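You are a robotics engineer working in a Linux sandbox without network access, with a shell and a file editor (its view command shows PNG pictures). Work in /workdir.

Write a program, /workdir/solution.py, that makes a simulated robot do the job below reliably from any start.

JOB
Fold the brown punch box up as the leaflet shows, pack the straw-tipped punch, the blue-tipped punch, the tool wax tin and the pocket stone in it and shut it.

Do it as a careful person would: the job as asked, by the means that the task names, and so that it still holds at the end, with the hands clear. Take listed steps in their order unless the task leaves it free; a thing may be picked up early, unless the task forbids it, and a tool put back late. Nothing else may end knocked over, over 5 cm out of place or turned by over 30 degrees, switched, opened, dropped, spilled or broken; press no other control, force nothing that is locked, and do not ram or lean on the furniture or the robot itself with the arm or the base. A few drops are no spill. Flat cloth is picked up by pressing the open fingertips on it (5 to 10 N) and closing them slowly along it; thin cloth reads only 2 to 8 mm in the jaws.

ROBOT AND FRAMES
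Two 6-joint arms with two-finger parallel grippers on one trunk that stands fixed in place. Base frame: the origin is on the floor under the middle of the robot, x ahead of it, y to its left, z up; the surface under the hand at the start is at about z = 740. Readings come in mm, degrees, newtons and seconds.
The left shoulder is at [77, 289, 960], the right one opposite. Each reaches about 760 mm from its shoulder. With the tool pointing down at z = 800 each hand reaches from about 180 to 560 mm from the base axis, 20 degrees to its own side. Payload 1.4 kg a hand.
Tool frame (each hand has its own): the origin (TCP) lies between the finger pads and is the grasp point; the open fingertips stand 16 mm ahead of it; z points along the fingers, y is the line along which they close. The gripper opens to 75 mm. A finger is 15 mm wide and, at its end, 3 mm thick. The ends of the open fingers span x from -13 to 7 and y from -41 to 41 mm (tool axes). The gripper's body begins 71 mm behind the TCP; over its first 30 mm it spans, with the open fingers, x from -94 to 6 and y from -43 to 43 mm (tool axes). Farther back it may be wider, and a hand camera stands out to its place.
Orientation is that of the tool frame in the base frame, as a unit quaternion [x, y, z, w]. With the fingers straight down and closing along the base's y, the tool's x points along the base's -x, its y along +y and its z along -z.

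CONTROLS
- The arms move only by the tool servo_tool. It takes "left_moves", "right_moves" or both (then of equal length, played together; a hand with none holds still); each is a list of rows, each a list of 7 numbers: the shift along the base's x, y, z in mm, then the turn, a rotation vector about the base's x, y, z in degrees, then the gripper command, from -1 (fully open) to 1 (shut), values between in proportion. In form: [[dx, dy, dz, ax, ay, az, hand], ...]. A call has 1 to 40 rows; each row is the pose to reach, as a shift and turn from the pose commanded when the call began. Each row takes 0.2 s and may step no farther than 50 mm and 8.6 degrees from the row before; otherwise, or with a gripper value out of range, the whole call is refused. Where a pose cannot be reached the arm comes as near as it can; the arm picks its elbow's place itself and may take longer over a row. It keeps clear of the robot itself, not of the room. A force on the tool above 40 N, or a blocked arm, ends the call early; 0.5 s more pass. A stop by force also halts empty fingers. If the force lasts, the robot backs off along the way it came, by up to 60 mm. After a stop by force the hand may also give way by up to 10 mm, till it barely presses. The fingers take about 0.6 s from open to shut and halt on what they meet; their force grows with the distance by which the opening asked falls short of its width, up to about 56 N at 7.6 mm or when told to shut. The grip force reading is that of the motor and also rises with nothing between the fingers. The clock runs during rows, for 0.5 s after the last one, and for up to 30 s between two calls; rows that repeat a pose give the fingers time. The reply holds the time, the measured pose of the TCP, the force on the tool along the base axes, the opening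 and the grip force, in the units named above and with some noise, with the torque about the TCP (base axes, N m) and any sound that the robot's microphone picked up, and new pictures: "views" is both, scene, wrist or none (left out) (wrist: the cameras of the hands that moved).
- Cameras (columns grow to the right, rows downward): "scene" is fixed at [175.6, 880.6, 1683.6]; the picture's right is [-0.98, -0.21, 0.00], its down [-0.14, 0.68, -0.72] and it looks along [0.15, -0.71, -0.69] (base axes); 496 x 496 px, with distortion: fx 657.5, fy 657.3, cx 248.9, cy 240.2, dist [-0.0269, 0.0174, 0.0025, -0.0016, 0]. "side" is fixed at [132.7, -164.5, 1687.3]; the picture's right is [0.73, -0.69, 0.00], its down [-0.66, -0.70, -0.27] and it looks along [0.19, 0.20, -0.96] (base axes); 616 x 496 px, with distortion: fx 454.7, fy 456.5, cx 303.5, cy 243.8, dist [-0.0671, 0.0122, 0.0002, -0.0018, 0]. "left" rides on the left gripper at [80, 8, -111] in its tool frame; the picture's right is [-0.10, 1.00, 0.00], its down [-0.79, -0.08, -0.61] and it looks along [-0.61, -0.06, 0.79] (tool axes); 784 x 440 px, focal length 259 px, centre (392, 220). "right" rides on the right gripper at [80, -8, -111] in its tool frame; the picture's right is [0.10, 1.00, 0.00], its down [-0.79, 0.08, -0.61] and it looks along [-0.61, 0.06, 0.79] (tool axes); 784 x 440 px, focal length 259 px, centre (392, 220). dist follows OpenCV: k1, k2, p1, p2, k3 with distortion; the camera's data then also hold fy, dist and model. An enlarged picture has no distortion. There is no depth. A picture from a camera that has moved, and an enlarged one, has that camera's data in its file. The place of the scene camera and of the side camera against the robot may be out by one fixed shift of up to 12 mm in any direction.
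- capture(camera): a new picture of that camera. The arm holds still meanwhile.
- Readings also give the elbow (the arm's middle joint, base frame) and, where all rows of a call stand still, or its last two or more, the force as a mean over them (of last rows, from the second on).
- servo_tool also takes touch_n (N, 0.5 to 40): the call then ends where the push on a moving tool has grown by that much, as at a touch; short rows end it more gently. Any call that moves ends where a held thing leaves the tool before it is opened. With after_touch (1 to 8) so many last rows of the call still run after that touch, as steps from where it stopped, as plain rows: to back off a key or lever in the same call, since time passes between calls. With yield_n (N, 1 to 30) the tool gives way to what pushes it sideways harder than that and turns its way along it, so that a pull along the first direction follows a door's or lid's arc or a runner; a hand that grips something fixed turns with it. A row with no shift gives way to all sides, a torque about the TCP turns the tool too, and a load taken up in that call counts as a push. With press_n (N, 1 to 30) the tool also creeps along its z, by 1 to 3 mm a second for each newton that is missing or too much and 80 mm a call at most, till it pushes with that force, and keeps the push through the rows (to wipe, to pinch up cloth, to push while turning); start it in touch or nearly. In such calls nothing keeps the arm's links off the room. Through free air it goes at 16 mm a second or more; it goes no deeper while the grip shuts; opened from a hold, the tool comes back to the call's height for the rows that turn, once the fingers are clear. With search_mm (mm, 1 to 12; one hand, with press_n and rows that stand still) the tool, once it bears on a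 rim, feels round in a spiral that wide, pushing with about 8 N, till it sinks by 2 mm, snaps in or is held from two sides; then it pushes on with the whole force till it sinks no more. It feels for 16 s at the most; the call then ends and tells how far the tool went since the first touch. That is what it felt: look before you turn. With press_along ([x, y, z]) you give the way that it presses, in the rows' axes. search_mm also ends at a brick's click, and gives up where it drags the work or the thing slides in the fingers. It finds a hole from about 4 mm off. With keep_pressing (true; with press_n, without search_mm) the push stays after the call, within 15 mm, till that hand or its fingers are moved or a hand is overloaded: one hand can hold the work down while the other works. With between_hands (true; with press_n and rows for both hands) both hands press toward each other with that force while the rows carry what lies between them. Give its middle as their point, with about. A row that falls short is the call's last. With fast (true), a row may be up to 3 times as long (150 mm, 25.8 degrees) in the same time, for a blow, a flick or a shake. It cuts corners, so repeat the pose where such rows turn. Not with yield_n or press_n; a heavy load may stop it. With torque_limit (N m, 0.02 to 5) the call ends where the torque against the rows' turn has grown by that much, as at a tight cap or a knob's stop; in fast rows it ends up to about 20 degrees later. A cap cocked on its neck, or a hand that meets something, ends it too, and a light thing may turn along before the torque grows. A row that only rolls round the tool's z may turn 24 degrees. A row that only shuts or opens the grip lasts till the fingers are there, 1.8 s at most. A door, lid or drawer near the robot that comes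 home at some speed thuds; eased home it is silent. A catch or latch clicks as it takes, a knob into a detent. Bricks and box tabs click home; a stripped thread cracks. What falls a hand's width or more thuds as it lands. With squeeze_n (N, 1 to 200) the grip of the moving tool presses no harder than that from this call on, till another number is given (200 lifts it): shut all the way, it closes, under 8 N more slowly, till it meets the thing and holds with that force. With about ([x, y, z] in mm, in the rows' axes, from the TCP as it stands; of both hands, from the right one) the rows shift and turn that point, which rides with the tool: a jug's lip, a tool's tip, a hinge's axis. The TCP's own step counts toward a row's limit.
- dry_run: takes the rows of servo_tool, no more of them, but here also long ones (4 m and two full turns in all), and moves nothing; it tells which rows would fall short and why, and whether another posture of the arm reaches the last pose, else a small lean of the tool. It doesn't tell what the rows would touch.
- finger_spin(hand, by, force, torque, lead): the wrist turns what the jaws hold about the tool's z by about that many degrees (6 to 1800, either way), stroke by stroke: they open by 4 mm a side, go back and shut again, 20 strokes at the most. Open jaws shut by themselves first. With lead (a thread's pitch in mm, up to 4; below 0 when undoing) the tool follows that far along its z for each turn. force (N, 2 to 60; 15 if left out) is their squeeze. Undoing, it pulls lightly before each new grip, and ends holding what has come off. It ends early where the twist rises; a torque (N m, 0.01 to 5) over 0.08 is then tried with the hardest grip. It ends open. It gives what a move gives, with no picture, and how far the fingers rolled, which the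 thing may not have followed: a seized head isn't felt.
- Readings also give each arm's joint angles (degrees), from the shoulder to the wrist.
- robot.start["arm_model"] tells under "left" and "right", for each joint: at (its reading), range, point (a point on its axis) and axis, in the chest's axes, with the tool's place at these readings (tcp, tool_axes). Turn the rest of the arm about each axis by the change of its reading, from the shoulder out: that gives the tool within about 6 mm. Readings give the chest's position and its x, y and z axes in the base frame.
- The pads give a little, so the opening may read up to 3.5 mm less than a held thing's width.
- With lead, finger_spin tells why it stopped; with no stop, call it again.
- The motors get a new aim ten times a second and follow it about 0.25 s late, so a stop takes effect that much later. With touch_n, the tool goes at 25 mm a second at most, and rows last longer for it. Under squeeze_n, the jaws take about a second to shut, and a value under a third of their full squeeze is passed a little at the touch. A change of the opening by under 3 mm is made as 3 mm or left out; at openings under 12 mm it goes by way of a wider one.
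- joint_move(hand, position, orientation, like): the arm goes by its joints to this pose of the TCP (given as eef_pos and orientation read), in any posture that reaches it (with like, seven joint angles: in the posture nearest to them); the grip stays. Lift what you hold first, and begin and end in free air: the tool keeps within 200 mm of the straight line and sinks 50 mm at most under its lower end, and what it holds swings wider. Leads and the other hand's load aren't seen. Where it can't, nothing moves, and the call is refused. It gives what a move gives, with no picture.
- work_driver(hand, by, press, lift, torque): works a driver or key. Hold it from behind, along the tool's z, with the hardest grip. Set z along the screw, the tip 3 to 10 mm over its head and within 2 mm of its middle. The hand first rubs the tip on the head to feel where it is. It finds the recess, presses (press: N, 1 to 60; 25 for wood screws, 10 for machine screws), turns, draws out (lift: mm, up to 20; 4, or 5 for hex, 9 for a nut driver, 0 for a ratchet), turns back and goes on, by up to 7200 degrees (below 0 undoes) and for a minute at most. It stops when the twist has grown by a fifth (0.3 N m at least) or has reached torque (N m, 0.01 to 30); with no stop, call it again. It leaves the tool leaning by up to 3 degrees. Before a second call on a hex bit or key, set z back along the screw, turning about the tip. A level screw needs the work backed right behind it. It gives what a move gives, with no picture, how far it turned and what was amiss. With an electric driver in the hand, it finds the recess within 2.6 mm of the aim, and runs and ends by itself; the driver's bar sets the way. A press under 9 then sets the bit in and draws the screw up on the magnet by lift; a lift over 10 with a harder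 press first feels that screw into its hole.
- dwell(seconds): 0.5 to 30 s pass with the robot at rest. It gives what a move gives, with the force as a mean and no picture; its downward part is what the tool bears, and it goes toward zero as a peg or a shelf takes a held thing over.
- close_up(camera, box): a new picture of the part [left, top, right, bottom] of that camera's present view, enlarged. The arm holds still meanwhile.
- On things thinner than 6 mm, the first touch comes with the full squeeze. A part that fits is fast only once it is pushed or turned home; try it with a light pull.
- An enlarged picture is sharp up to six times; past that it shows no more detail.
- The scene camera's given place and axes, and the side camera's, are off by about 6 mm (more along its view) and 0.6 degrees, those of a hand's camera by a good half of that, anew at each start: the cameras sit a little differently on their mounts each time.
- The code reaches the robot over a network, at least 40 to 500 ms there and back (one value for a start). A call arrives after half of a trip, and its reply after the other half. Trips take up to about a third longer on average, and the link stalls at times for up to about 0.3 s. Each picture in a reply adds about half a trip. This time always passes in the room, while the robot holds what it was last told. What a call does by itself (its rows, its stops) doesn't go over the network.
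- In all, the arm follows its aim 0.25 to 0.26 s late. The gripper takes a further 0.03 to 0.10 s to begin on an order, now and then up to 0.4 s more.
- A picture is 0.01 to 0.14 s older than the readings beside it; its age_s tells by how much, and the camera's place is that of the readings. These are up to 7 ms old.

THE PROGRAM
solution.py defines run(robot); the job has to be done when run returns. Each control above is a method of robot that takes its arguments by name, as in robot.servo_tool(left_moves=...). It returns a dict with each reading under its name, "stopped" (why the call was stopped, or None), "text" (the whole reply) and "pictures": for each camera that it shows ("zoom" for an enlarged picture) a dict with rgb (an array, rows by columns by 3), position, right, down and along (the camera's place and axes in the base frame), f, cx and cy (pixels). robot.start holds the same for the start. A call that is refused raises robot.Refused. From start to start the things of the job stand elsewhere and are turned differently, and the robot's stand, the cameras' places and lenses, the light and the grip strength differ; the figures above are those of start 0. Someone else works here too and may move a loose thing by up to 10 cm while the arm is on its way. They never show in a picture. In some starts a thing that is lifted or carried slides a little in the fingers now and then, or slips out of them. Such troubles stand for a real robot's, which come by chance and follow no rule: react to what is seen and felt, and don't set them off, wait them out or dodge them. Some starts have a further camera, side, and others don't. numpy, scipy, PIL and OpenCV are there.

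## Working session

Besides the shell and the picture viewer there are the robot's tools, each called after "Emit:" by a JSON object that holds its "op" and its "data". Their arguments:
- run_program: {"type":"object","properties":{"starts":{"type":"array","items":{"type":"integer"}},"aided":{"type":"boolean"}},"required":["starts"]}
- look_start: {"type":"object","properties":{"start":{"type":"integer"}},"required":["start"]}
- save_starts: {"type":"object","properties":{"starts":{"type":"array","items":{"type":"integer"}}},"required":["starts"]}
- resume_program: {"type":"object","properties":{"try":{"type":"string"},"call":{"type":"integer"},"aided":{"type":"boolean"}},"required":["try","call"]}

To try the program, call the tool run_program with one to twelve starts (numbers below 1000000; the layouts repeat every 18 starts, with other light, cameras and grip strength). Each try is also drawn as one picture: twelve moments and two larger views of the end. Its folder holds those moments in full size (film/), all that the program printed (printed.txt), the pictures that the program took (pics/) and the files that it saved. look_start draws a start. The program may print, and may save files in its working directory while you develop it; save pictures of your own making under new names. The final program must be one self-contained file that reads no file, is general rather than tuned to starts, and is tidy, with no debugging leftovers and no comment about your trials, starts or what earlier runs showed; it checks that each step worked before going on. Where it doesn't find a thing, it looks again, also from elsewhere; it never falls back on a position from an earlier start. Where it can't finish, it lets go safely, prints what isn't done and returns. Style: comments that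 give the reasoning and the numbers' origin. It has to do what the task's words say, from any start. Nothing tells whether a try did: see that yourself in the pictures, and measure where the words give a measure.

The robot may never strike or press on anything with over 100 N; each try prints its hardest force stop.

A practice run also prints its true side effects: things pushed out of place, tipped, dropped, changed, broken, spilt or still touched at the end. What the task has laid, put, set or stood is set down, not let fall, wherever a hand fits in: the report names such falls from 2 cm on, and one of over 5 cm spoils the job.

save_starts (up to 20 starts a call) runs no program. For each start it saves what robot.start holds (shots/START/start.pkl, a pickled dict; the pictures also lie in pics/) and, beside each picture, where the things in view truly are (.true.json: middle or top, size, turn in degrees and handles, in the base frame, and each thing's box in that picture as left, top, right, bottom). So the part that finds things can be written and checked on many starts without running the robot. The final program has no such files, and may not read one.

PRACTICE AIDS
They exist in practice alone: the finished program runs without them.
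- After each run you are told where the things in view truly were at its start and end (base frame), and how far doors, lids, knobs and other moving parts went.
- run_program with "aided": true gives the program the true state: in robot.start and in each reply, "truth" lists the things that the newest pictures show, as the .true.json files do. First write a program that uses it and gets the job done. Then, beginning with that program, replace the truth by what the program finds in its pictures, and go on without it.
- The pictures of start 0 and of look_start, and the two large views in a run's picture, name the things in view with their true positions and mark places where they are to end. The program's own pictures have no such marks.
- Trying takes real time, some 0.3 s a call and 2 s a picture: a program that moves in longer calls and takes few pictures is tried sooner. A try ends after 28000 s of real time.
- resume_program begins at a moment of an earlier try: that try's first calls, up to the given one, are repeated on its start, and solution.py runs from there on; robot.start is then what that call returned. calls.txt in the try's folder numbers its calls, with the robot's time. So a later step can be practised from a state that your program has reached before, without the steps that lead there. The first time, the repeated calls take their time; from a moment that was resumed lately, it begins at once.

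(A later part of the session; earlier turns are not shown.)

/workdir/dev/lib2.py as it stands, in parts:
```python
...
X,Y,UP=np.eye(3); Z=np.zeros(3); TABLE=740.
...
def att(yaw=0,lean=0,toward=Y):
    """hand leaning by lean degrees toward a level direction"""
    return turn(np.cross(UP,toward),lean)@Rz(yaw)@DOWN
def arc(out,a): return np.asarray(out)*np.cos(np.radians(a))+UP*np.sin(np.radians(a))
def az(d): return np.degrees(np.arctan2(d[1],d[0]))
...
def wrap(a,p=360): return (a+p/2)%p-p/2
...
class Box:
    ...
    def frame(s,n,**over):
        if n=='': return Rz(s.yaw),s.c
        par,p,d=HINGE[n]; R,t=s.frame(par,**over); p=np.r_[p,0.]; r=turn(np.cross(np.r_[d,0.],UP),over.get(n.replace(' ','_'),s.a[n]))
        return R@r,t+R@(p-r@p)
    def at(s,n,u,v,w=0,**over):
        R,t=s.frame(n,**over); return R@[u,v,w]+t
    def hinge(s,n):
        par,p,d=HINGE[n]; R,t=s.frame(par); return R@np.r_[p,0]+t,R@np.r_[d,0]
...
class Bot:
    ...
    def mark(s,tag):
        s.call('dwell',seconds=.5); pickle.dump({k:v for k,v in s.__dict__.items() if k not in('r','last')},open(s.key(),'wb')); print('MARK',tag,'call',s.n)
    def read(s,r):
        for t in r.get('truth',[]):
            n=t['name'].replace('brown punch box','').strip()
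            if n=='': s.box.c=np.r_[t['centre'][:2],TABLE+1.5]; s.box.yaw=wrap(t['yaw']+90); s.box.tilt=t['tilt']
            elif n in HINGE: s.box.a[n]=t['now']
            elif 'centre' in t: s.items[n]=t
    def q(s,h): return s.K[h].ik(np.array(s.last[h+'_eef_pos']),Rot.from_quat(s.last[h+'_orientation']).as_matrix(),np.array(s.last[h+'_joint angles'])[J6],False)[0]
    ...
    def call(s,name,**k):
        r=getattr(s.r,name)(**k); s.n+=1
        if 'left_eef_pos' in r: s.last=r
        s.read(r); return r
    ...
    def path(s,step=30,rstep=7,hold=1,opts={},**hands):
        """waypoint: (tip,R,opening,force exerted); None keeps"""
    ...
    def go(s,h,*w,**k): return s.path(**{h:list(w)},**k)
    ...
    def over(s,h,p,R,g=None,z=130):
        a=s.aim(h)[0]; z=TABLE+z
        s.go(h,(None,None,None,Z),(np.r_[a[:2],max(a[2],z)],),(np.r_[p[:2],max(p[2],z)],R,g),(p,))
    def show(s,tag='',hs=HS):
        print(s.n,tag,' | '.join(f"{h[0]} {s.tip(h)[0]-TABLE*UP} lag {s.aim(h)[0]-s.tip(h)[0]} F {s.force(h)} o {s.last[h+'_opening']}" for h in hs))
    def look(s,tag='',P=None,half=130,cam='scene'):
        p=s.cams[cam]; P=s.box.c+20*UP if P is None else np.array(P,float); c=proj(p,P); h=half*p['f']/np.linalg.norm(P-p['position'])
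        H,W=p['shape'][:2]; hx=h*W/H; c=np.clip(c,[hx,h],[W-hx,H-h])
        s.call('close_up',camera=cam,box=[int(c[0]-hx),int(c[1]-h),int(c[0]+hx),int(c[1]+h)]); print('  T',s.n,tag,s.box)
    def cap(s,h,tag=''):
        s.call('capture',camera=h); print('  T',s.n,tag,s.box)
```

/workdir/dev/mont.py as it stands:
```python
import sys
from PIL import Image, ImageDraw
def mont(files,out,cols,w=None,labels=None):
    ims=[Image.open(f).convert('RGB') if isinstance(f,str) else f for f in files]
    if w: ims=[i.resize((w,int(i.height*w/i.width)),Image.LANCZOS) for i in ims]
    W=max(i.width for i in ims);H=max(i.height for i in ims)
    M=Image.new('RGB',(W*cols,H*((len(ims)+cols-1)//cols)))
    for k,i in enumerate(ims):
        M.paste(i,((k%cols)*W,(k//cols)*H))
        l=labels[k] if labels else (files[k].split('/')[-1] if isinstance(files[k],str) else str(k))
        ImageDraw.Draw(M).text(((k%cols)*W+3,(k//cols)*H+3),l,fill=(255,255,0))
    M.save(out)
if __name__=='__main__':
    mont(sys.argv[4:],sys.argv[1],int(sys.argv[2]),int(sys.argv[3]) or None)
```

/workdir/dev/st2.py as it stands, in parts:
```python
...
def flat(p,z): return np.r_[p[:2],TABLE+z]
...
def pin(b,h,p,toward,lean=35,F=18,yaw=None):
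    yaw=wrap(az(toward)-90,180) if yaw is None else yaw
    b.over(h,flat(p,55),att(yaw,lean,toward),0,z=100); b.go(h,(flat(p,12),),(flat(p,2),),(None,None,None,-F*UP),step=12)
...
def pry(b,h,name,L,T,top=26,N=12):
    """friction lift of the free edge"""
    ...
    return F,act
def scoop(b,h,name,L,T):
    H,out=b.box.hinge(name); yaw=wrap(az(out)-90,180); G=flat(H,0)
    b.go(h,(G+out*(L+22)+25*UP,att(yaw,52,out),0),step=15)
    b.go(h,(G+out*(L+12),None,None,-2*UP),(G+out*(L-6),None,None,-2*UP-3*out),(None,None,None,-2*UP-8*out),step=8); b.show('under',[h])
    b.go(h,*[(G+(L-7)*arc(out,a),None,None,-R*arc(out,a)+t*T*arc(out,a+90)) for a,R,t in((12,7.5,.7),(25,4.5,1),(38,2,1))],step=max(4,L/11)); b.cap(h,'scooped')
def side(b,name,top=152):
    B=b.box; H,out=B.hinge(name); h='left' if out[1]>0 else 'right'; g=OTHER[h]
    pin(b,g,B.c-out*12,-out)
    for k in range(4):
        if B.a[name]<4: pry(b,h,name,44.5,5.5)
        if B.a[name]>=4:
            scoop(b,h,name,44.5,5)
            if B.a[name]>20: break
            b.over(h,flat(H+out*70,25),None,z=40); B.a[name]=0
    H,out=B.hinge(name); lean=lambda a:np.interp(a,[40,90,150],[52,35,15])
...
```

View /workdir/dev/m1.png

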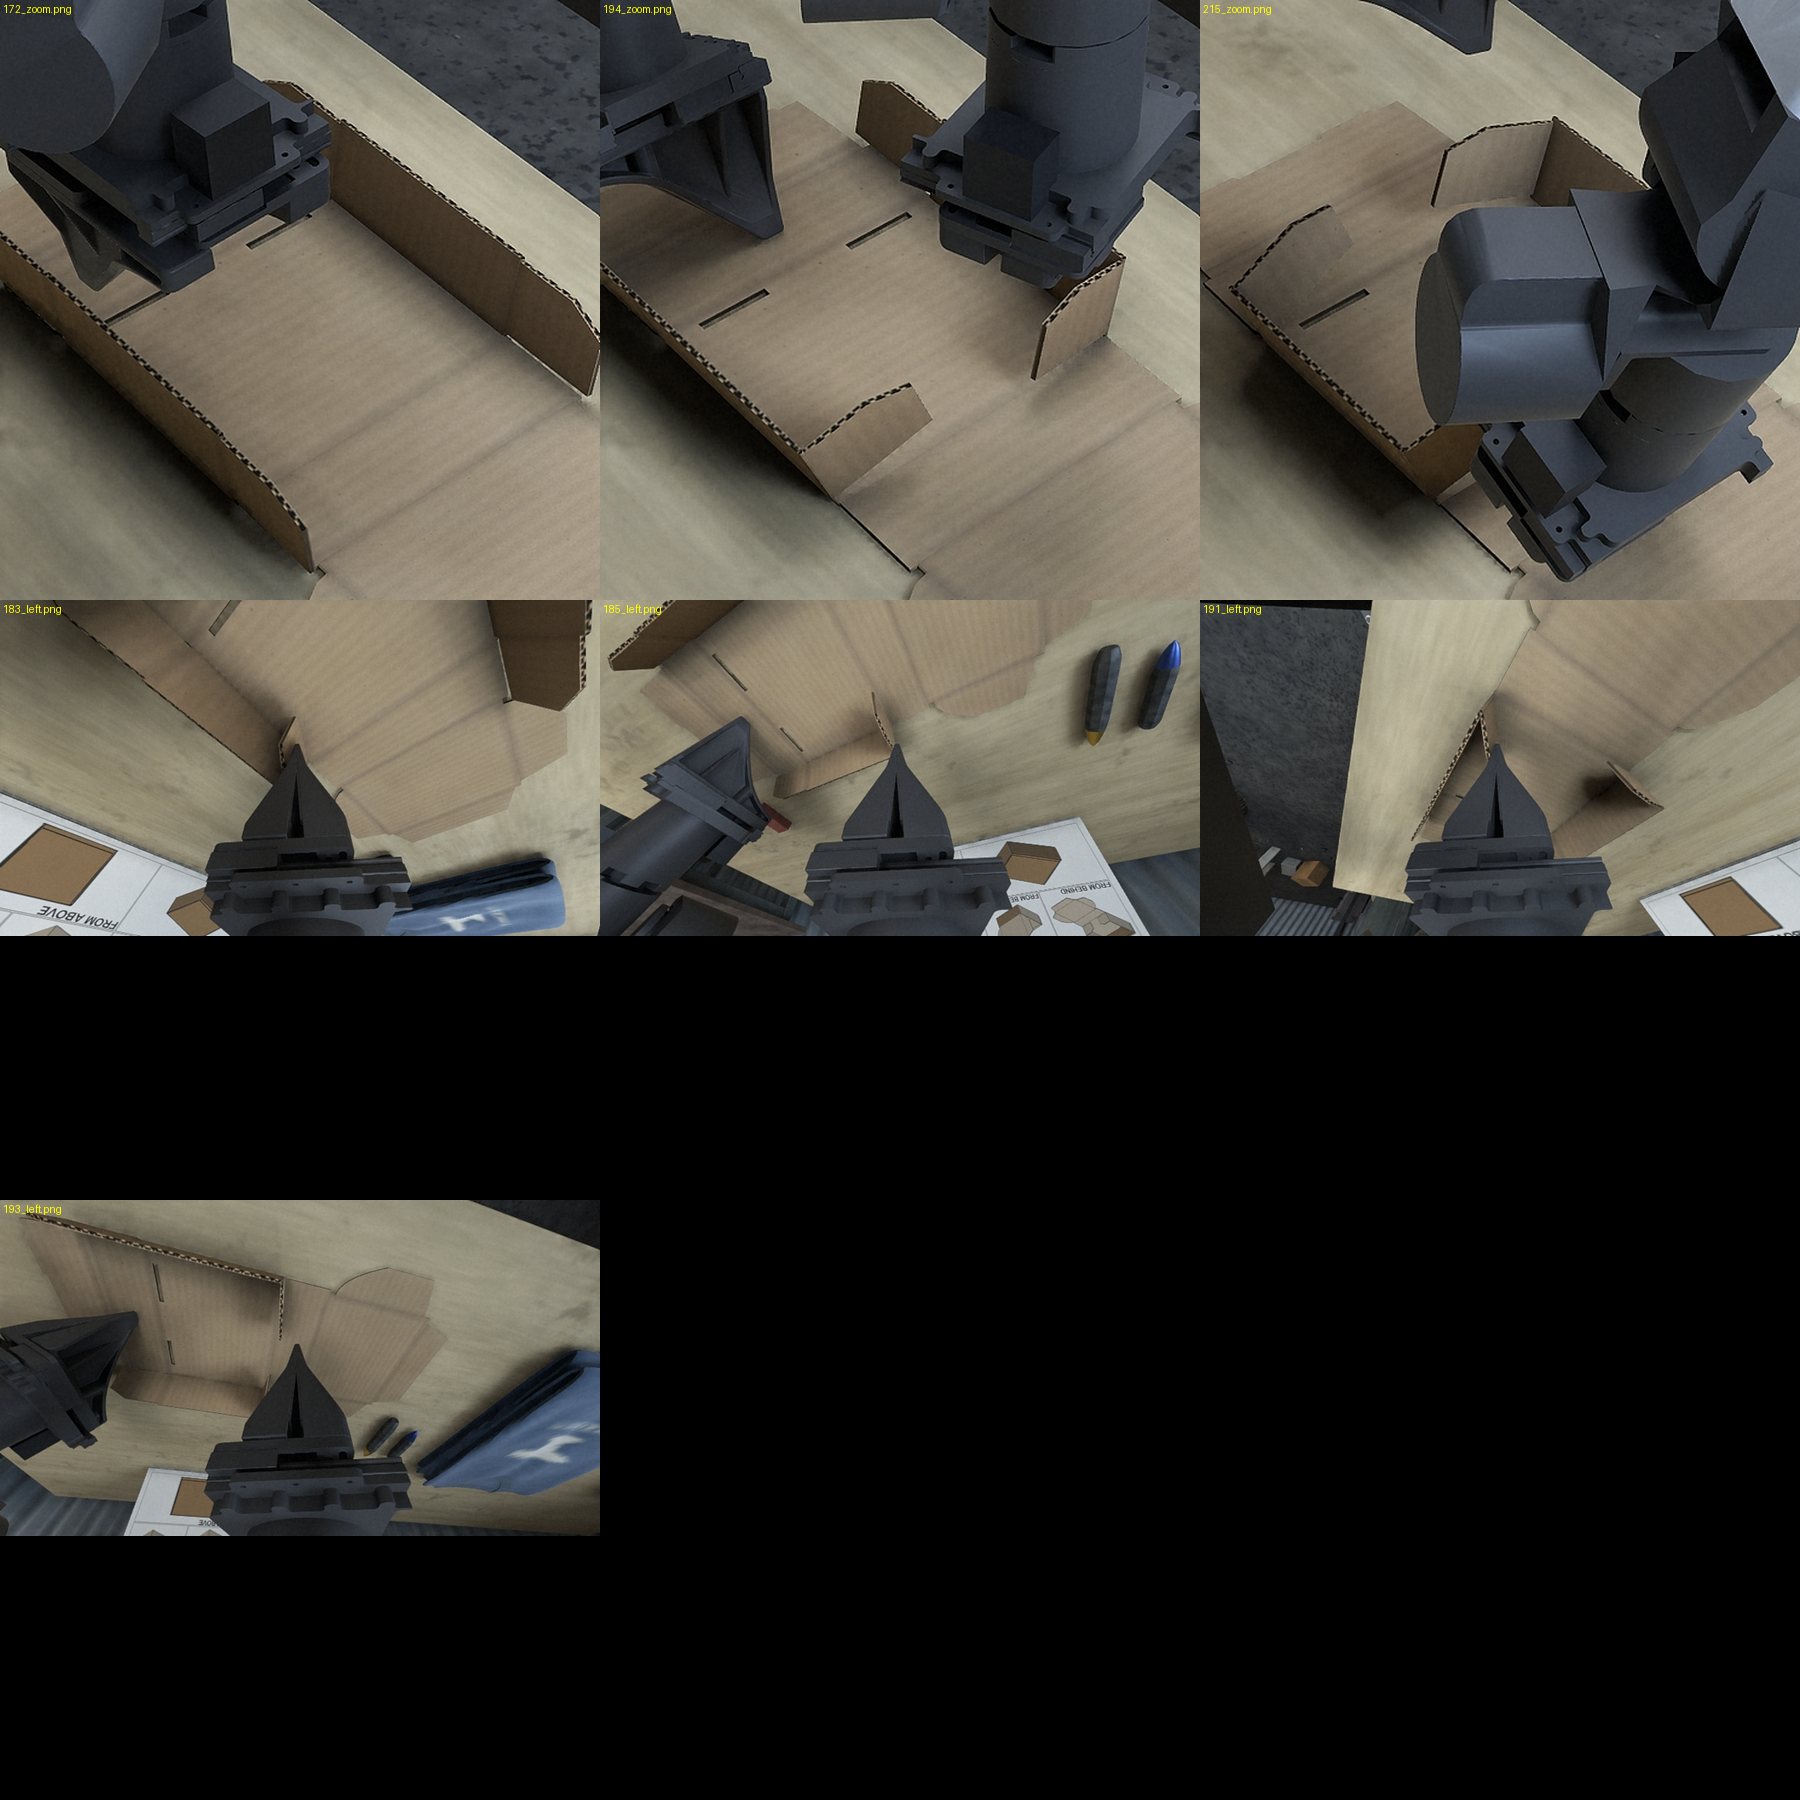

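```bash
cd /workdir; cat >> dev/st3.py <<'E'
def front1(b):
    B=b.box; h='right'; name='front wall'
    pin(b,'left',B.at('',0,0),Y,30,16)
    for k in range(4):
        if B.a[name]<4: pry(b,h,name,93,2.8,top=24,N=7)
        if B.a[name]>=2.5:
            scoop(b,h,name,93,2.6)
            if B.a[name]>15: break
            b.over(h,B.at('',-190,0,25),None,z=40); B.a[name]=0
def front2(b):
    B=b.box; h='right'; H,out=B.hinge('front wall'); yaw=wrap(az(out)-90,180)
    def W(fw,sg,lean,F,g=0,s=30,w=-4):
        o=dict(front_wall=fw,wall_top=sg/2,inner_wall=sg/2); R,t=B.frame('inner wall',**o)
        return (B.at('inner wall',-115.8-s,0,w,**o)+out*g/2,att(yaw,lean,out),g,F*R[:,2])
    b.go(h,W(45,14,50,2.6),W(60,14,45,2.6),W(75,14,40,2.6),W(90,14,35,3),step=8); b.cap(h,'up')
    b.go(h,W(90,30,30,5),W(90,50,25,6),W(90,70,18,6),W(90,90,10,6,w=-2),step=6,hold=3); b.cap(h,'level'); b.show('',[h]); b.look()
    b.go(h,W(90,95,5,6,44,w=-2),step=6,hold=3); b.cap(h,'open'); b.show('',[h])
    for sg,g in ((110,42),(125,38),(140,30)):
        p,R,g,F=W(90,sg,0,6,g,w=-2); b.go(h,(p,R,g,-7*UP),step=4,hold=3); b.cap(h,f'down {sg}'); b.show('',[h])
    b.go(h,(B.at('',-60.6,0,14),None,0,-3*UP),step=3,hold=5,opts=dict(squeeze_n=40)); print(b.last['text'][-300:]); b.cap(h,'shut'); b.show('',[h]); b.look()
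    b.go(h,(None,None,30,Z),hold=4,opts=dict(squeeze_n=200)); b.cap(h,'released'); b.go(h,(b.aim(h)[0]+70*UP,)); b.cap(h,'free'); b.look()
E
cat > solution.py <<'E'
import sys; sys.path.insert(0,'/workdir/dev')
from st3 import *
def run(robot):
    b=Bot(robot); B=b.box
    front1(b); b.mark('scooped'); front2(b); b.mark('front')
E
```

```text
(no output)
```

Emit:
{"op": "resume_program", "data": {"try": "027_start13", "call": 179, "aided": true}}

```text
start 13: the program ran to its end; ended at 436 s after 73 calls; force stops 0; side effects: punch box is still touched; picture: runs/028_start13/film.png
truly, at the start (base frame, mm): brown punch box middle [360.0, -50.0, 741.0], turned -93.0 degrees; straw-tipped punch middle [471.0, 128.0, 749.0], turned -31.0 degrees; brown punch box inside top [361.0, -50.0, 743.0], turned -93.0 degrees; blue-tipped punch middle [395.0, 243.0, 748.0], turned -146.0 degrees; tool wax tin middle [406.0, -231.0, 749.0], turned -53.0 degrees; pocket stone middle [499.0, -212.0, 748.0], turned -100.0 degrees; brown punch box right side middle [354.0, -149.0, 741.0], turned to -0.0 degrees (shut 90.0, open 0.0); brown punch box left front ear middle [276.0, 54.0, 741.0], turned to -0.0 degrees (shut 90.0, open 0.0); brown punch box left side middle [365.0, 49.0, 741.0], turned to -0.0 degrees (shut 90.0, open 0.0); brown punch box right back ear middle [440.0, -154.0, 741.0], turned to 0.0 degrees (shut 90.0, open 0.0); brown punch box right front ear middle [265.0, -144.0, 741.0], turned to -0.0 degrees (shut 90.0, open 0.0); brown punch box left back ear middle [451.0, 44.0, 741.0], turned to 0.0 degrees (shut 90.0, open 0.0); brown punch box front wall middle [273.0, -45.0, 741.0], turned to -0.0 degrees (shut 90.0,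 open 0.0); brown punch box back wall middle [446.0, -55.0, 741.0], turned to -0.0 degrees (shut 90.0, open 0.0); brown punch box wall top middle [247.0, -44.0, 741.0], turned to -0.0 degrees (shut 90.0, open 0.0); brown punch box inner wall middle [222.0, -42.0, 741.0], turned to -0.0 degrees (shut 90.0, open 0.0)
truly, at the end (base frame, mm): brown punch box middle [381.0, -50.0, 741.0], turned 0.0 degrees; straw-tipped punch middle [528.0, 226.0, 749.0], turned -1.0 degrees; brown punch box inside top [381.0, -48.0, 743.0], turned 0.0 degrees; blue-tipped punch middle [537.0, 281.0, 748.0], turned -180.0 degrees; tool wax tin middle [505.0, -331.0, 749.0], turned -53.0 degrees; pocket stone middle [521.0, -241.0, 748.0], turned -179.0 degrees; brown punch box back wall middle [380.0, 37.0, 741.0], turned to 0.1 degrees (shut 90.0, open 0.0); brown punch box right back ear middle [441.0, 14.0, 771.0], turned to 84.2 degrees (shut 90.0, open 0.0); brown punch box right side middle [465.0, -49.0, 763.0], turned to 70.0 degrees (shut 90.0, open 0.0); brown punch box left back ear middle [321.0, 15.0, 771.0], turned to 81.1 degrees (shut 90.0, open 0.0); brown punch box left front ear middle [324.0, -114.0, 772.0], turned to 83.6 degrees (shut 90.0, open 0.0); brown punch box left side middle [297.0, -50.0, 763.0], turned to 72.1 degrees (shut 90.0, open 0.0); brown punch box right front ear middle [439.0, -114.0, 772.0], turned to 82.2 degrees (shut 90.0, open 0.0); brown punch box front wall middle [381.0, -137.0, 742.0], turned to 0.8 degrees (shut 90.0, open 0.0); brown punch box wall top middle [381.0, -162.0, 742.0], turned to -0.6 degrees (shut 90.0, open 0.0); brown punch box inner wall middle [381.0, -188.0, 742.0], turned to -0.3 degrees (shut 90.0, open 0.0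)
truly, parts that move: brown punch box right side turns from 90 (shut) to 0 (open) degrees: -0 at the start, -0 to 83 on the way, 70 at the end; brown punch box left front ear turns from 90 (shut) to 0 (open) degrees: -0 at the start, -1 to 148.2 on the way, 83.6 at the end; brown punch box left side turns from 90 (shut) to 0 (open) degrees: -0 at the start, -0 to 81.4 on the way, 72.1 at the end; brown punch box right back ear turns from 90 (shut) to 0 (open) degrees: 0 at the start, -0.9 to 149.8 on the way, 84.2 at the end; brown punch box right front ear turns from 90 (shut) to 0 (open) degrees: -0 at the start, -0.8 to 146.3 on the way, 82.2 at the end; brown punch box left back ear turns from 90 (shut) to 0 (open) degrees: 0 at the start, -1 to 144.4 on the way, 81.1 at the end; brown punch box front wall turns from 90 (shut) to 0 (open) degrees: -0 at the start, -0 to 13.6 on the way, 0.8 at the end; brown punch box back wall turns from 90 (shut) to 0 (open) degrees: -0 at the start, -0.6 to 0.1 on the way, 0.1 at the end
15.1, 18.0, 20.5, 22.7, 24.7] F=2.9 box [381. -50.] yaw 90 tilt 0 ls=72 rs=70 lfe=84 rfe=82 lbe=81 rbe=84 fw=13 wt=14 iw=12
  T 207 pried box [381. -50.] yaw 90 tilt 0 ls=72 rs=70 lfe=84 rfe=82 lbe=81 rbe=84 wt=-1
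  T 215 pry [9.4, 12.4, 15.6, 19.8] F=2.8 box [381. -50.] yaw 90 tilt 0 ls=72 rs=70 lfe=84 rfe=82 lbe=81 rbe=84
  T 217 pried box [381. -50.] yaw 90 tilt 0 ls=72 rs=70 lfe=84 rfe=82 lbe=81 rbe=84
  T 227 pry [9.8, 13.4, 16.5, 19.3, 21.9, 24.6] F=2.8 box [381. -50.] yaw 90 tilt 0 ls=72 rs=70 lfe=84 rfe=82 lbe=81 rbe=84 fw=14 wt=13 iw=12
  T 229 pried box [381. -50.] yaw 90 tilt 0 ls=72 rs=70 lfe=84 rfe=82 lbe=81 rbe=84 fw=1
MARK scooped call 230
  T 232 up box [381. -50.] yaw 90 tilt 0 ls=72 rs=70 lfe=84 rfe=82 lbe=81 rbe=84 fw=1
  T 234 level box [381. -50.] yaw 90 tilt 0 ls=72 rs=70 lfe=84 rfe=82 lbe=81 rbe=84 fw=1
234  r [379.1 -86.8  39.9] lag [ 1.9  7.5 13.4] F [-1.9 -2.  -0.3] o 0.0
  T 235  box [381. -50.] yaw 90 tilt 0 ls=72 rs=70 lfe=84 rfe=82 lbe=81 rbe=84 fw=1
  T 237 open box [381. -50.] yaw 90 tilt 0 ls=72 rs=70 lfe=84 rfe=82 lbe=81 rbe=84 fw=1
237  r [ 379.8 -106.9   36.6] lag [ 1.2  5.9 13.9] F [ 0.   0.  -0.2] o 43.5
  T 239 down 110 box [381. -50.] yaw 90 tilt 0 ls=72 rs=70 lfe=84 rfe=82 lbe=81 rbe=84 fw=1
239  r [ 380.1 -105.4   28.3] lag [ 0.9  4.8 13.7] F [-1.7 -0.8  0.7] o 43.5
  T 241 down 125 box [381. -50.] yaw 90 tilt 0 ls=72 rs=70 lfe=84 rfe=82 lbe=81 rbe=84 fw=1
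241  r [ 380.5 -105.    22.6] lag [ 0.5  3.7 11.5] F [ 0.5 -1.   0.4] o 39.7
  T 243 down 140 box [381. -50.] yaw 90 tilt 0 ls=72 rs=70 lfe=84 rfe=82 lbe=81 rbe=84 fw=1
243  r [ 379.9 -105.3   15.4] lag [ 1.1  3.4 11.8] F [-0.2 -0.6  0.5] o 29.8
: 0.0
right_gripper_force: 21.3
right_joint angles: [27.1, 45.6, 0.0, 91.3, 45.9, 89.4, 29.3]
right_elbow: [246.1, -205.1, 1145.1]
right joints allow a turn about the tool's z of: [90.0, -60.0]
chest position: [-0.1, -0.0, 959.8]
chest axes: [[1.0, 0.0, 0.0002], [0.0, 1.0, 0.0], [-0.0002, 0.0, 1.0]]
  T 245 shut box [381. -50.] yaw 90 tilt 0 ls=72 rs=70 lfe=84 rfe=93 lbe=81 rbe=84 fw=1
245  r [ 380.1 -109.3   11.4] lag [ 0.9 -1.3  4.1] F [-0.2  1.1  0.8] o 0.0
  T 246  box [381. -50.] yaw 90 tilt 0 ls=72 rs=70 lfe=84 rfe=93 lbe=81 rbe=84 fw=1
  T 248 released box [381. -50.] yaw 90 tilt 0 ls=72 rs=70 lfe=84 rfe=82 lbe=81 rbe=84 fw=1
  T 250 free box [381. -50.] yaw 90 tilt 0 ls=72 rs=70 lfe=84 rfe=82 lbe=81 rbe=84 fw=1
  T 251  box [381. -50.] yaw 90 tilt 0 ls=72 rs=70 lfe=84 rfe=82 lbe=81 rbe=84 fw=1
MARK front call 252
```

```bash
cd /workdir; python3 - <<'E'
s=open('dev/st3.py').read()
s+='''
def pry(b,h,name,L,T,top=26,N=12,curl=0,da=4):
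    g=OTHER[h]; H,out=b.box.hinge(name); H=flat(H,0); yaw=wrap(az(out)-90,180); F0=b.F[g]
    b.over(h,H+out*(L+12)+20*UP,att(yaw),0,z=70)
    b.path(**{h:[(H+out*(L+10)+UP,),(H+out*(L+10),None,None,-2*UP),(H+out*(L+3),),(None,None,None,-2*UP-N*out)],g:[(),(),(),(None,None,None,F0+out*N*.6)]},step=8)
    p0=b.tip(h)[0]; R=lambda a:L*(1-curl*(a/45)**2)
    def W(a,T): return (H+out*3+R(a)*arc(out,a),None,None,-N*np.interp(a,[20,45],[1,.5])*arc(out,a)+T*arc(out,a+90))
    b.go(h,W(0,0),W(4,T*.5),W(10,T*.9),step=max(2,L/25)); F=T; last=0; log=[]
    for i in range(14):
        p=b.tip(h)[0]; z=p[2]-p0[2]-1; x=L-(p0-p)@out; a=np.degrees(np.arctan2(z,x)); log.append((round(float(a)),round(float(np.hypot(x,z)))))
        if a>top or np.hypot(x,z)<R(a)-15: break
        if i: F+=np.clip((da-1-(a-last))*T*.04,-.5,.6)
        last=a; b.go(h,W(a+da,F),step=max(1.5,L/30))
    b.call('dwell',seconds=2); b.cap(h,f'pry {log} F={F:.1f}')
    p=b.tip(h)[0]
    b.path(**{h:[(flat(H+out*(L+20),p[2]-TABLE+3),None,None,Z)],g:[(None,None,None,F0)]},step=12); b.cap(h,'pried')
def front1(b):
    B=b.box; h='right'; name='front wall'
    pin(b,'left',B.at('',0,0),Y,30,16)
    pry(b,h,name,93,2.8,top=42,N=7,curl=.08,da=6)
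    scoop(b,h,name,90,2.6)
'''
open('dev/st3.py','w').write(s)
E
```

```text
(no output)
```

Emit:
{"op": "resume_program", "data": {"try": "027_start13", "call": 179, "aided": true}}

```text
start 13: the program crashed; ended at 371 s after 19 calls; force stops 1, the hardest at 40 N; side effects: none; picture: runs/029_start13/film.png
truly, at the start (base frame, mm): brown punch box middle [360.0, -50.0, 741.0], turned -93.0 degrees; straw-tipped punch middle [471.0, 128.0, 749.0], turned -31.0 degrees; brown punch box inside top [361.0, -50.0, 743.0], turned -93.0 degrees; blue-tipped punch middle [395.0, 243.0, 748.0], turned -146.0 degrees; tool wax tin middle [406.0, -231.0, 749.0], turned -53.0 degrees; pocket stone middle [499.0, -212.0, 748.0], turned -100.0 degrees; brown punch box right side middle [354.0, -149.0, 741.0], turned to -0.0 degrees (shut 90.0, open 0.0); brown punch box left front ear middle [276.0, 54.0, 741.0], turned to -0.0 degrees (shut 90.0, open 0.0); brown punch box left side middle [365.0, 49.0, 741.0], turned to -0.0 degrees (shut 90.0, open 0.0); brown punch box right back ear middle [440.0, -154.0, 741.0], turned to 0.0 degrees (shut 90.0, open 0.0); brown punch box right front ear middle [265.0, -144.0, 741.0], turned to -0.0 degrees (shut 90.0, open 0.0); brown punch box left back ear middle [451.0, 44.0, 741.0], turned to 0.0 degrees (shut 90.0, open 0.0); brown punch box front wall middle [273.0, -45.0, 741.0], turned to -0.0 degrees (shut 90.0, open 0.0); brown punch box back wall middle [446.0, -55.0, 741.0], turned to -0.0 degrees (shut 90.0, open 0.0); brown punch box wall top middle [247.0, -44.0, 741.0], turned to -0.0 degrees (shut 90.0, open 0.0); brown punch box inner wall middle [222.0, -42.0, 741.0], turned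 to -0.0 degrees (shut 90.0, open 0.0)
truly, at the end (base frame, mm): brown punch box middle [381.0, -50.0, 741.0], turned 0.0 degrees; straw-tipped punch middle [528.0, 226.0, 749.0], turned -1.0 degrees; brown punch box inside top [381.0, -49.0, 743.0], turned 0.0 degrees; blue-tipped punch middle [537.0, 281.0, 748.0], turned -180.0 degrees; tool wax tin middle [505.0, -331.0, 749.0], turned -53.0 degrees; pocket stone middle [521.0, -241.0, 748.0], turned -179.0 degrees; brown punch box inner wall middle [381.0, -187.0, 755.0], turned to -0.2 degrees (shut 90.0, open 0.0); brown punch box wall top middle [381.0, -162.0, 750.0], turned to -0.6 degrees (shut 90.0, open 0.0); brown punch box right side middle [465.0, -50.0, 763.0], turned to 69.8 degrees (shut 90.0, open 0.0); brown punch box right back ear middle [441.0, 13.0, 771.0], turned to 84.2 degrees (shut 90.0, open 0.0); brown punch box back wall middle [380.0, 36.0, 741.0], turned to 0.0 degrees (shut 90.0, open 0.0); brown punch box left side middle [297.0, -51.0, 763.0], turned to 72.0 degrees (shut 90.0, open 0.0); brown punch box left back ear middle [321.0, 14.0, 771.0], turned to 81.2 degrees (shut 90.0, open 0.0); brown punch box right front ear middle [439.0, -115.0, 772.0], turned to 82.1 degrees (shut 90.0, open 0.0); brown punch box front wall middle [381.0, -137.0, 746.0], turned to 10.4 degrees (shut 90.0, open 0.0); brown punch box left front ear middle [324.0, -115.0, 772.0], turned to 83.6 degrees (shut 90.0, open 0.0)
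truly, parts that move: brown punch box right side turns from 90 (shut) to 0 (open) degrees: -0 at the start, -0 to 69.8 on the way, 69.8 at the end; brown punch box left front ear turns from 90 (shut) to 0 (open) degrees: -0 at the start, -0 to 83.6 on the way, 83.6 at the end; brown punch box left side turns from 90 (shut) to 0 (open) degrees: -0 at the start, -0 to 72 on the way, 72 at the end; brown punch box right back ear turns from 90 (shut) to 0 (open) degrees: 0 at the start, 0 to 84.3 on the way, 84.2 at the end; brown punch box right front ear turns from 90 (shut) to 0 (open) degrees: -0 at the start, -0 to 82.2 on the way, 82.1 at the end; brown punch box left back ear turns from 90 (shut) to 0 (open) degrees: 0 at the start, 0 to 81.2 on the way, 81.2 at the end; brown punch box front wall turns from 90 (shut) to 0 (open) degrees: -0 at the start, -0 to 29.9 on the way, 10.4 at the end; brown punch box back wall turns from 90 (shut) to 0 (open) degrees: -0 at the start, -0 to 0.1 on the way, 0 at the end
  T 194 pry [(9, 92), (15, 91), (20, 91), (24, 90), (28, 90), (33, 90), (36, 90), (40, 90), (43, 90)] F=3.3 box [381. -50.] yaw 90 tilt 0 ls=72 rs=70 lfe=84 rfe=82 lbe=81 rbe=84 fw=30 wt=15 iw=13
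  T 196 pried box [381. -50.] yaw 90 tilt 0 ls=72 rs=70 lfe=84 rfe=82 lbe=81 rbe=84 fw=10
Traceback (most recent call last):
  File "solution.py", line 5, in run
    front1(b); b.mark('scooped'); front2(b); b.mark('front')
    ~~~~~~^^^
  File "/workdir/dev/st3.py", line 63, in front1
    scoop(b,h,name,90,2.6)
    ~~~~~^^^^^^^^^^^^^^^^^
  File "/workdir/dev/st2.py", line 52, in scoop
    b.go(h,(G+out*(L+12),None,None,-2*UP),(G+out*(L-6),None,None,-2*UP-3*out),(None,None,None,-2*UP-8*out),step=8); b.show('under',[h])
    ~~~~^^^^^^^^^^^^^^^^^^^^^^^^^^^^^^^^^^^^^^^^^^^^^^^^^^^^^^^^^^^^^^^^^^^^^^^^^^^^^^^^^^^^^^^^^^^^^^^^^^^^^^^^^^
  File "/workdir/dev/lib2.py", line 110, in go
    def go(s,h,*w,**k): return s.path(**{h:list(w)},**k)
                               ~~~~~~^^^^^^^^^^^^^^^^^^^
  File "/workdir/dev/lib2.py", line 108, in path
    raise RuntimeError('STOP '+str(r['stopped']))
RuntimeError: STOP stopped in row 8 (right hand): the force on the tool passed its limit at 40 N (the readings are from after the stop); the commanded pose is now the measured one
```

```bash
cd /workdir; ls runs/029_start13/film runs/029_start13/pics; tail -3 runs/029_start13/calls.txt; python3 dev/mont.py dev/m1.png 2 700 $(ls runs/029_start13/film/* | tail -4)
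```

```text
runs/029_start13/film:
00_336s.png
01_336s.png
02_336s.png
03_354s.png
04_354s.png
05_354s.png
06_354s.png
07_354s.png
08_354s.png
09_371s.png
10_371s.png
11_371s.png

runs/029_start13/pics:
235_right.json
235_right.png
237_right.json
237_right.png
196 365.8 s capture
197 368.2 s servo_tool
198 370.5 s servo_tool
```

View /workdir/dev/m1.png

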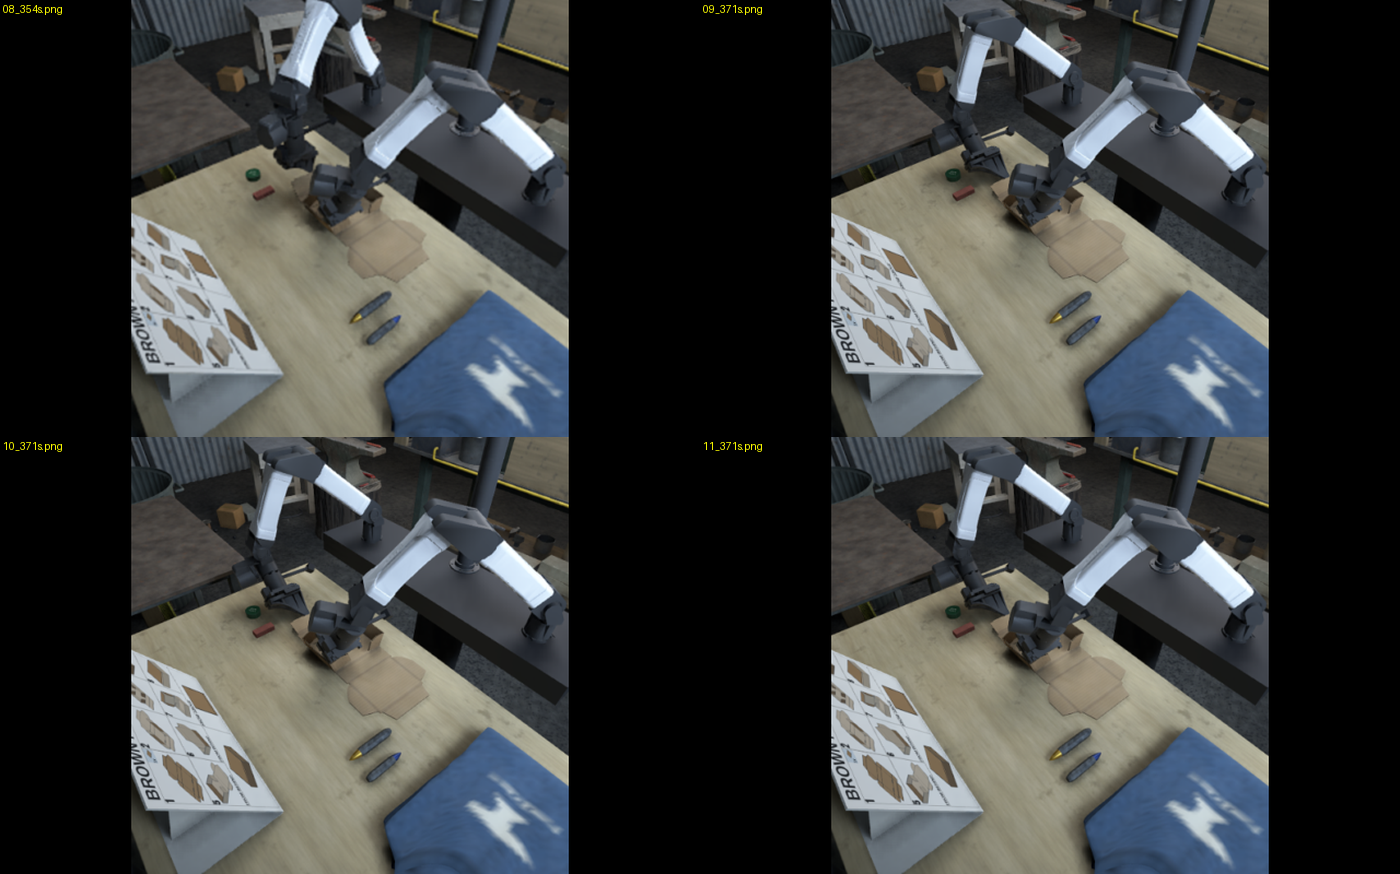

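```bash
cd /workdir; python3 - <<'E'
s=open('dev/lib2.py').read()
s=s.replace("                raise RuntimeError('STOP '","                s.show('stop'); print(s.q('left'),s.q('right'),r['left_torque'],r['right_torque']); s.look()\n                raise RuntimeError('STOP '")
open('dev/lib2.py','w').write(s)
s=open('dev/st3.py').read()
s+='''
def scoop(b,h,name,L,T):
    H,out=b.box.hinge(name); yaw=wrap(az(out)-90,180); G=flat(H,0)
    b.go(h,(G+out*(L+22)+25*UP,att(yaw,52,out),0),step=15); b.show('',[h]); print(b.q(h))
    b.go(h,(G+out*(L+12),None,None,-2*UP),step=8); b.show('',[h])
    b.go(h,(G+out*(L-6),None,None,-2*UP-3*out),step=8); b.show('',[h]); b.cap(h)
    b.go(h,(None,None,None,-2*UP-5*out),step=8); b.show('under',[h])
    b.go(h,*[(G+(L-7)*arc(out,a),None,None,-R*arc(out,a)+t*T*arc(out,a+90)) for a,R,t in((12,4.5,.7),(25,3,1),(38,1.5,1))],step=max(4,L/11)); b.cap(h,'scooped')
def front1(b):
    B=b.box; h='right'; name='front wall'
    pin(b,'left',B.at('',0,0),Y,30,16)
    pry(b,h,name,93,2.8,top=42,N=7,curl=.04,da=6); b.mark('pried')
    scoop(b,h,name,90,2.6)
'''
open('dev/st3.py','w').write(s)
E
```

```text
(no output)
```

Emit:
{"op": "resume_program", "data": {"try": "027_start13", "call": 179, "aided": true}}

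```text
start 13: the program crashed; ended at 372 s after 22 calls; force stops 1, the hardest at 40 N; side effects: none; picture: runs/030_start13/film.png
truly, at the start (base frame, mm): brown punch box middle [360.0, -50.0, 741.0], turned -93.0 degrees; straw-tipped punch middle [471.0, 128.0, 749.0], turned -31.0 degrees; brown punch box inside top [361.0, -50.0, 743.0], turned -93.0 degrees; blue-tipped punch middle [395.0, 243.0, 748.0], turned -146.0 degrees; tool wax tin middle [406.0, -231.0, 749.0], turned -53.0 degrees; pocket stone middle [499.0, -212.0, 748.0], turned -100.0 degrees; brown punch box right side middle [354.0, -149.0, 741.0], turned to -0.0 degrees (shut 90.0, open 0.0); brown punch box left front ear middle [276.0, 54.0, 741.0], turned to -0.0 degrees (shut 90.0, open 0.0); brown punch box left side middle [365.0, 49.0, 741.0], turned to -0.0 degrees (shut 90.0, open 0.0); brown punch box right back ear middle [440.0, -154.0, 741.0], turned to 0.0 degrees (shut 90.0, open 0.0); brown punch box right front ear middle [265.0, -144.0, 741.0], turned to -0.0 degrees (shut 90.0, open 0.0); brown punch box left back ear middle [451.0, 44.0, 741.0], turned to 0.0 degrees (shut 90.0, open 0.0); brown punch box front wall middle [273.0, -45.0, 741.0], turned to -0.0 degrees (shut 90.0, open 0.0); brown punch box back wall middle [446.0, -55.0, 741.0], turned to -0.0 degrees (shut 90.0, open 0.0); brown punch box wall top middle [247.0, -44.0, 741.0], turned to -0.0 degrees (shut 90.0, open 0.0); brown punch box inner wall middle [222.0, -42.0, 741.0], turned to -0.0 degrees (shut 90.0, open 0.0)
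truly, at the end (base frame, mm): brown punch box middle [381.0, -50.0, 741.0], turned 0.0 degrees; straw-tipped punch middle [528.0, 226.0, 749.0], turned -1.0 degrees; brown punch box inside top [381.0, -49.0, 743.0], turned 0.0 degrees; blue-tipped punch middle [537.0, 281.0, 748.0], turned -180.0 degrees; tool wax tin middle [505.0, -331.0, 749.0], turned -53.0 degrees; pocket stone middle [521.0, -241.0, 748.0], turned -179.0 degrees; brown punch box inner wall middle [381.0, -187.0, 757.0], turned to -0.3 degrees (shut 90.0, open 0.0); brown punch box wall top middle [381.0, -162.0, 752.0], turned to -0.6 degrees (shut 90.0, open 0.0); brown punch box right side middle [465.0, -50.0, 763.0], turned to 69.8 degrees (shut 90.0, open 0.0); brown punch box right back ear middle [441.0, 13.0, 771.0], turned to 84.2 degrees (shut 90.0, open 0.0); brown punch box back wall middle [380.0, 36.0, 741.0], turned to 0.0 degrees (shut 90.0, open 0.0); brown punch box left back ear middle [321.0, 14.0, 771.0], turned to 81.2 degrees (shut 90.0, open 0.0); brown punch box left side middle [297.0, -51.0, 763.0], turned to 72.0 degrees (shut 90.0, open 0.0); brown punch box right front ear middle [439.0, -115.0, 772.0], turned to 82.1 degrees (shut 90.0, open 0.0); brown punch box front wall middle [381.0, -137.0, 746.0], turned to 12.3 degrees (shut 90.0, open 0.0); brown punch box left front ear middle [324.0, -115.0, 772.0], turned to 83.6 degrees (shut 90.0, open 0.0)
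truly, parts that move: brown punch box right side turns from 90 (shut) to 0 (open) degrees: -0 at the start, -0 to 69.8 on the way, 69.8 at the end; brown punch box left front ear turns from 90 (shut) to 0 (open) degrees: -0 at the start, -0 to 83.6 on the way, 83.6 at the end; brown punch box left side turns from 90 (shut) to 0 (open) degrees: -0 at the start, -0 to 72 on the way, 72 at the end; brown punch box right back ear turns from 90 (shut) to 0 (open) degrees: 0 at the start, 0 to 84.3 on the way, 84.2 at the end; brown punch box right front ear turns from 90 (shut) to 0 (open) degrees: -0 at the start, -0 to 82.2 on the way, 82.1 at the end; brown punch box left back ear turns from 90 (shut) to 0 (open) degrees: 0 at the start, 0 to 81.2 on the way, 81.2 at the end; brown punch box front wall turns from 90 (shut) to 0 (open) degrees: -0 at the start, -0 to 33.2 on the way, 12.3 at the end; brown punch box back wall turns from 90 (shut) to 0 (open) degrees: -0 at the start, -0 to 0.1 on the way, 0 at the end
  T 194 pry [(10, 92), (15, 91), (21, 91), (25, 91), (29, 91), (34, 91), (37, 91), (41, 91), (45, 91)] F=3.2 box [381. -50.] yaw 90 tilt 0 ls=72 rs=70 lfe=84 rfe=82 lbe=81 rbe=84 fw=33 wt=13 iw=12
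  T 196 pried box [381. -50.] yaw 90 tilt 0 ls=72 rs=70 lfe=84 rfe=82 lbe=81 rbe=84 fw=12
MARK pried call 197
198  r [ 380.6 -225.5   25.7] lag [ 0.4 -0.5 -0.7] F [-1.9  1.3  0.8] o 0.0
[-11.4  49.2 101.   44.9  38.6 -15.1]
199  r [ 381.8 -220.7    1.4] lag [-0.8  4.7 -1.4] F [-0.4 -1.3  3.3] o 0.0
200 stop l [381.8 -54.8   5.9] lag [0. 0. 0.] F [0.2 0.3 0.5] o 0.0 | r [ 383.3 -212.9    6.5] lag [0. 0. 0.] F [0.  0.1 0.1] o 0.0
[36.5 50.  91.7 16.2 64.7 38. ] [ -9.6  52.1 101.6  39.   37.9 -10.7] [-0.08, -0.02, 0.01] [0.09, 0.08, -0.05]
  T 201  box [381. -50.] yaw 90 tilt 0 ls=72 rs=70 lfe=84 rfe=82 lbe=81 rbe=84 fw=12
Traceback (most recent call last):
  File "solution.py", line 5, in run
    front1(b); b.mark('scooped'); front2(b); b.mark('front')
    ~~~~~~^^^
  File "/workdir/dev/st3.py", line 76, in front1
    scoop(b,h,name,90,2.6)
    ~~~~~^^^^^^^^^^^^^^^^^
  File "/workdir/dev/st3.py", line 69, in scoop
    b.go(h,(G+out*(L-6),None,None,-2*UP-3*out),step=8); b.show('',[h]); b.cap(h)
    ~~~~^^^^^^^^^^^^^^^^^^^^^^^^^^^^^^^^^^^^^^^^^^^^^^
  File "/workdir/dev/lib2.py", line 111, in go
    def go(s,h,*w,**k): return s.path(**{h:list(w)},**k)
                               ~~~~~~^^^^^^^^^^^^^^^^^^^
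  File "/workdir/dev/lib2.py", line 109, in path
    raise RuntimeError('STOP '+str(r['stopped']))
RuntimeError: STOP stopped in row 4 (right hand): the force on the tool passed its limit at 40 N (the readings are from after the stop); the commanded pose is now the measured one
```

```bash
cd /workdir; cat > solution.py <<'E'
import sys; sys.path.insert(0,'/workdir/dev')
from st3 import *
def run(robot):
    b=Bot(robot); B=b.box; h='right'; L=90
    H,out=b.box.hinge('front wall'); yaw=wrap(az(out)-90,180); G=flat(H,0)
    b.go(h,(G+out*(L+22)+25*UP,att(yaw,52,out),0),step=15)
    b.go(h,(G+out*(L+12),None,None,-2*UP),step=8); b.show('',[h])
    for k in np.arange(1,10)/6:
        b.go(h,(G+out*(L+12-18*k),None,None,-2*UP-3*out*k),step=8); b.show('',[h]); print(b.last['right_torque'],b.qc[h]-b.q(h))
    b.cap(h)
E
```

```text
(no output)
```

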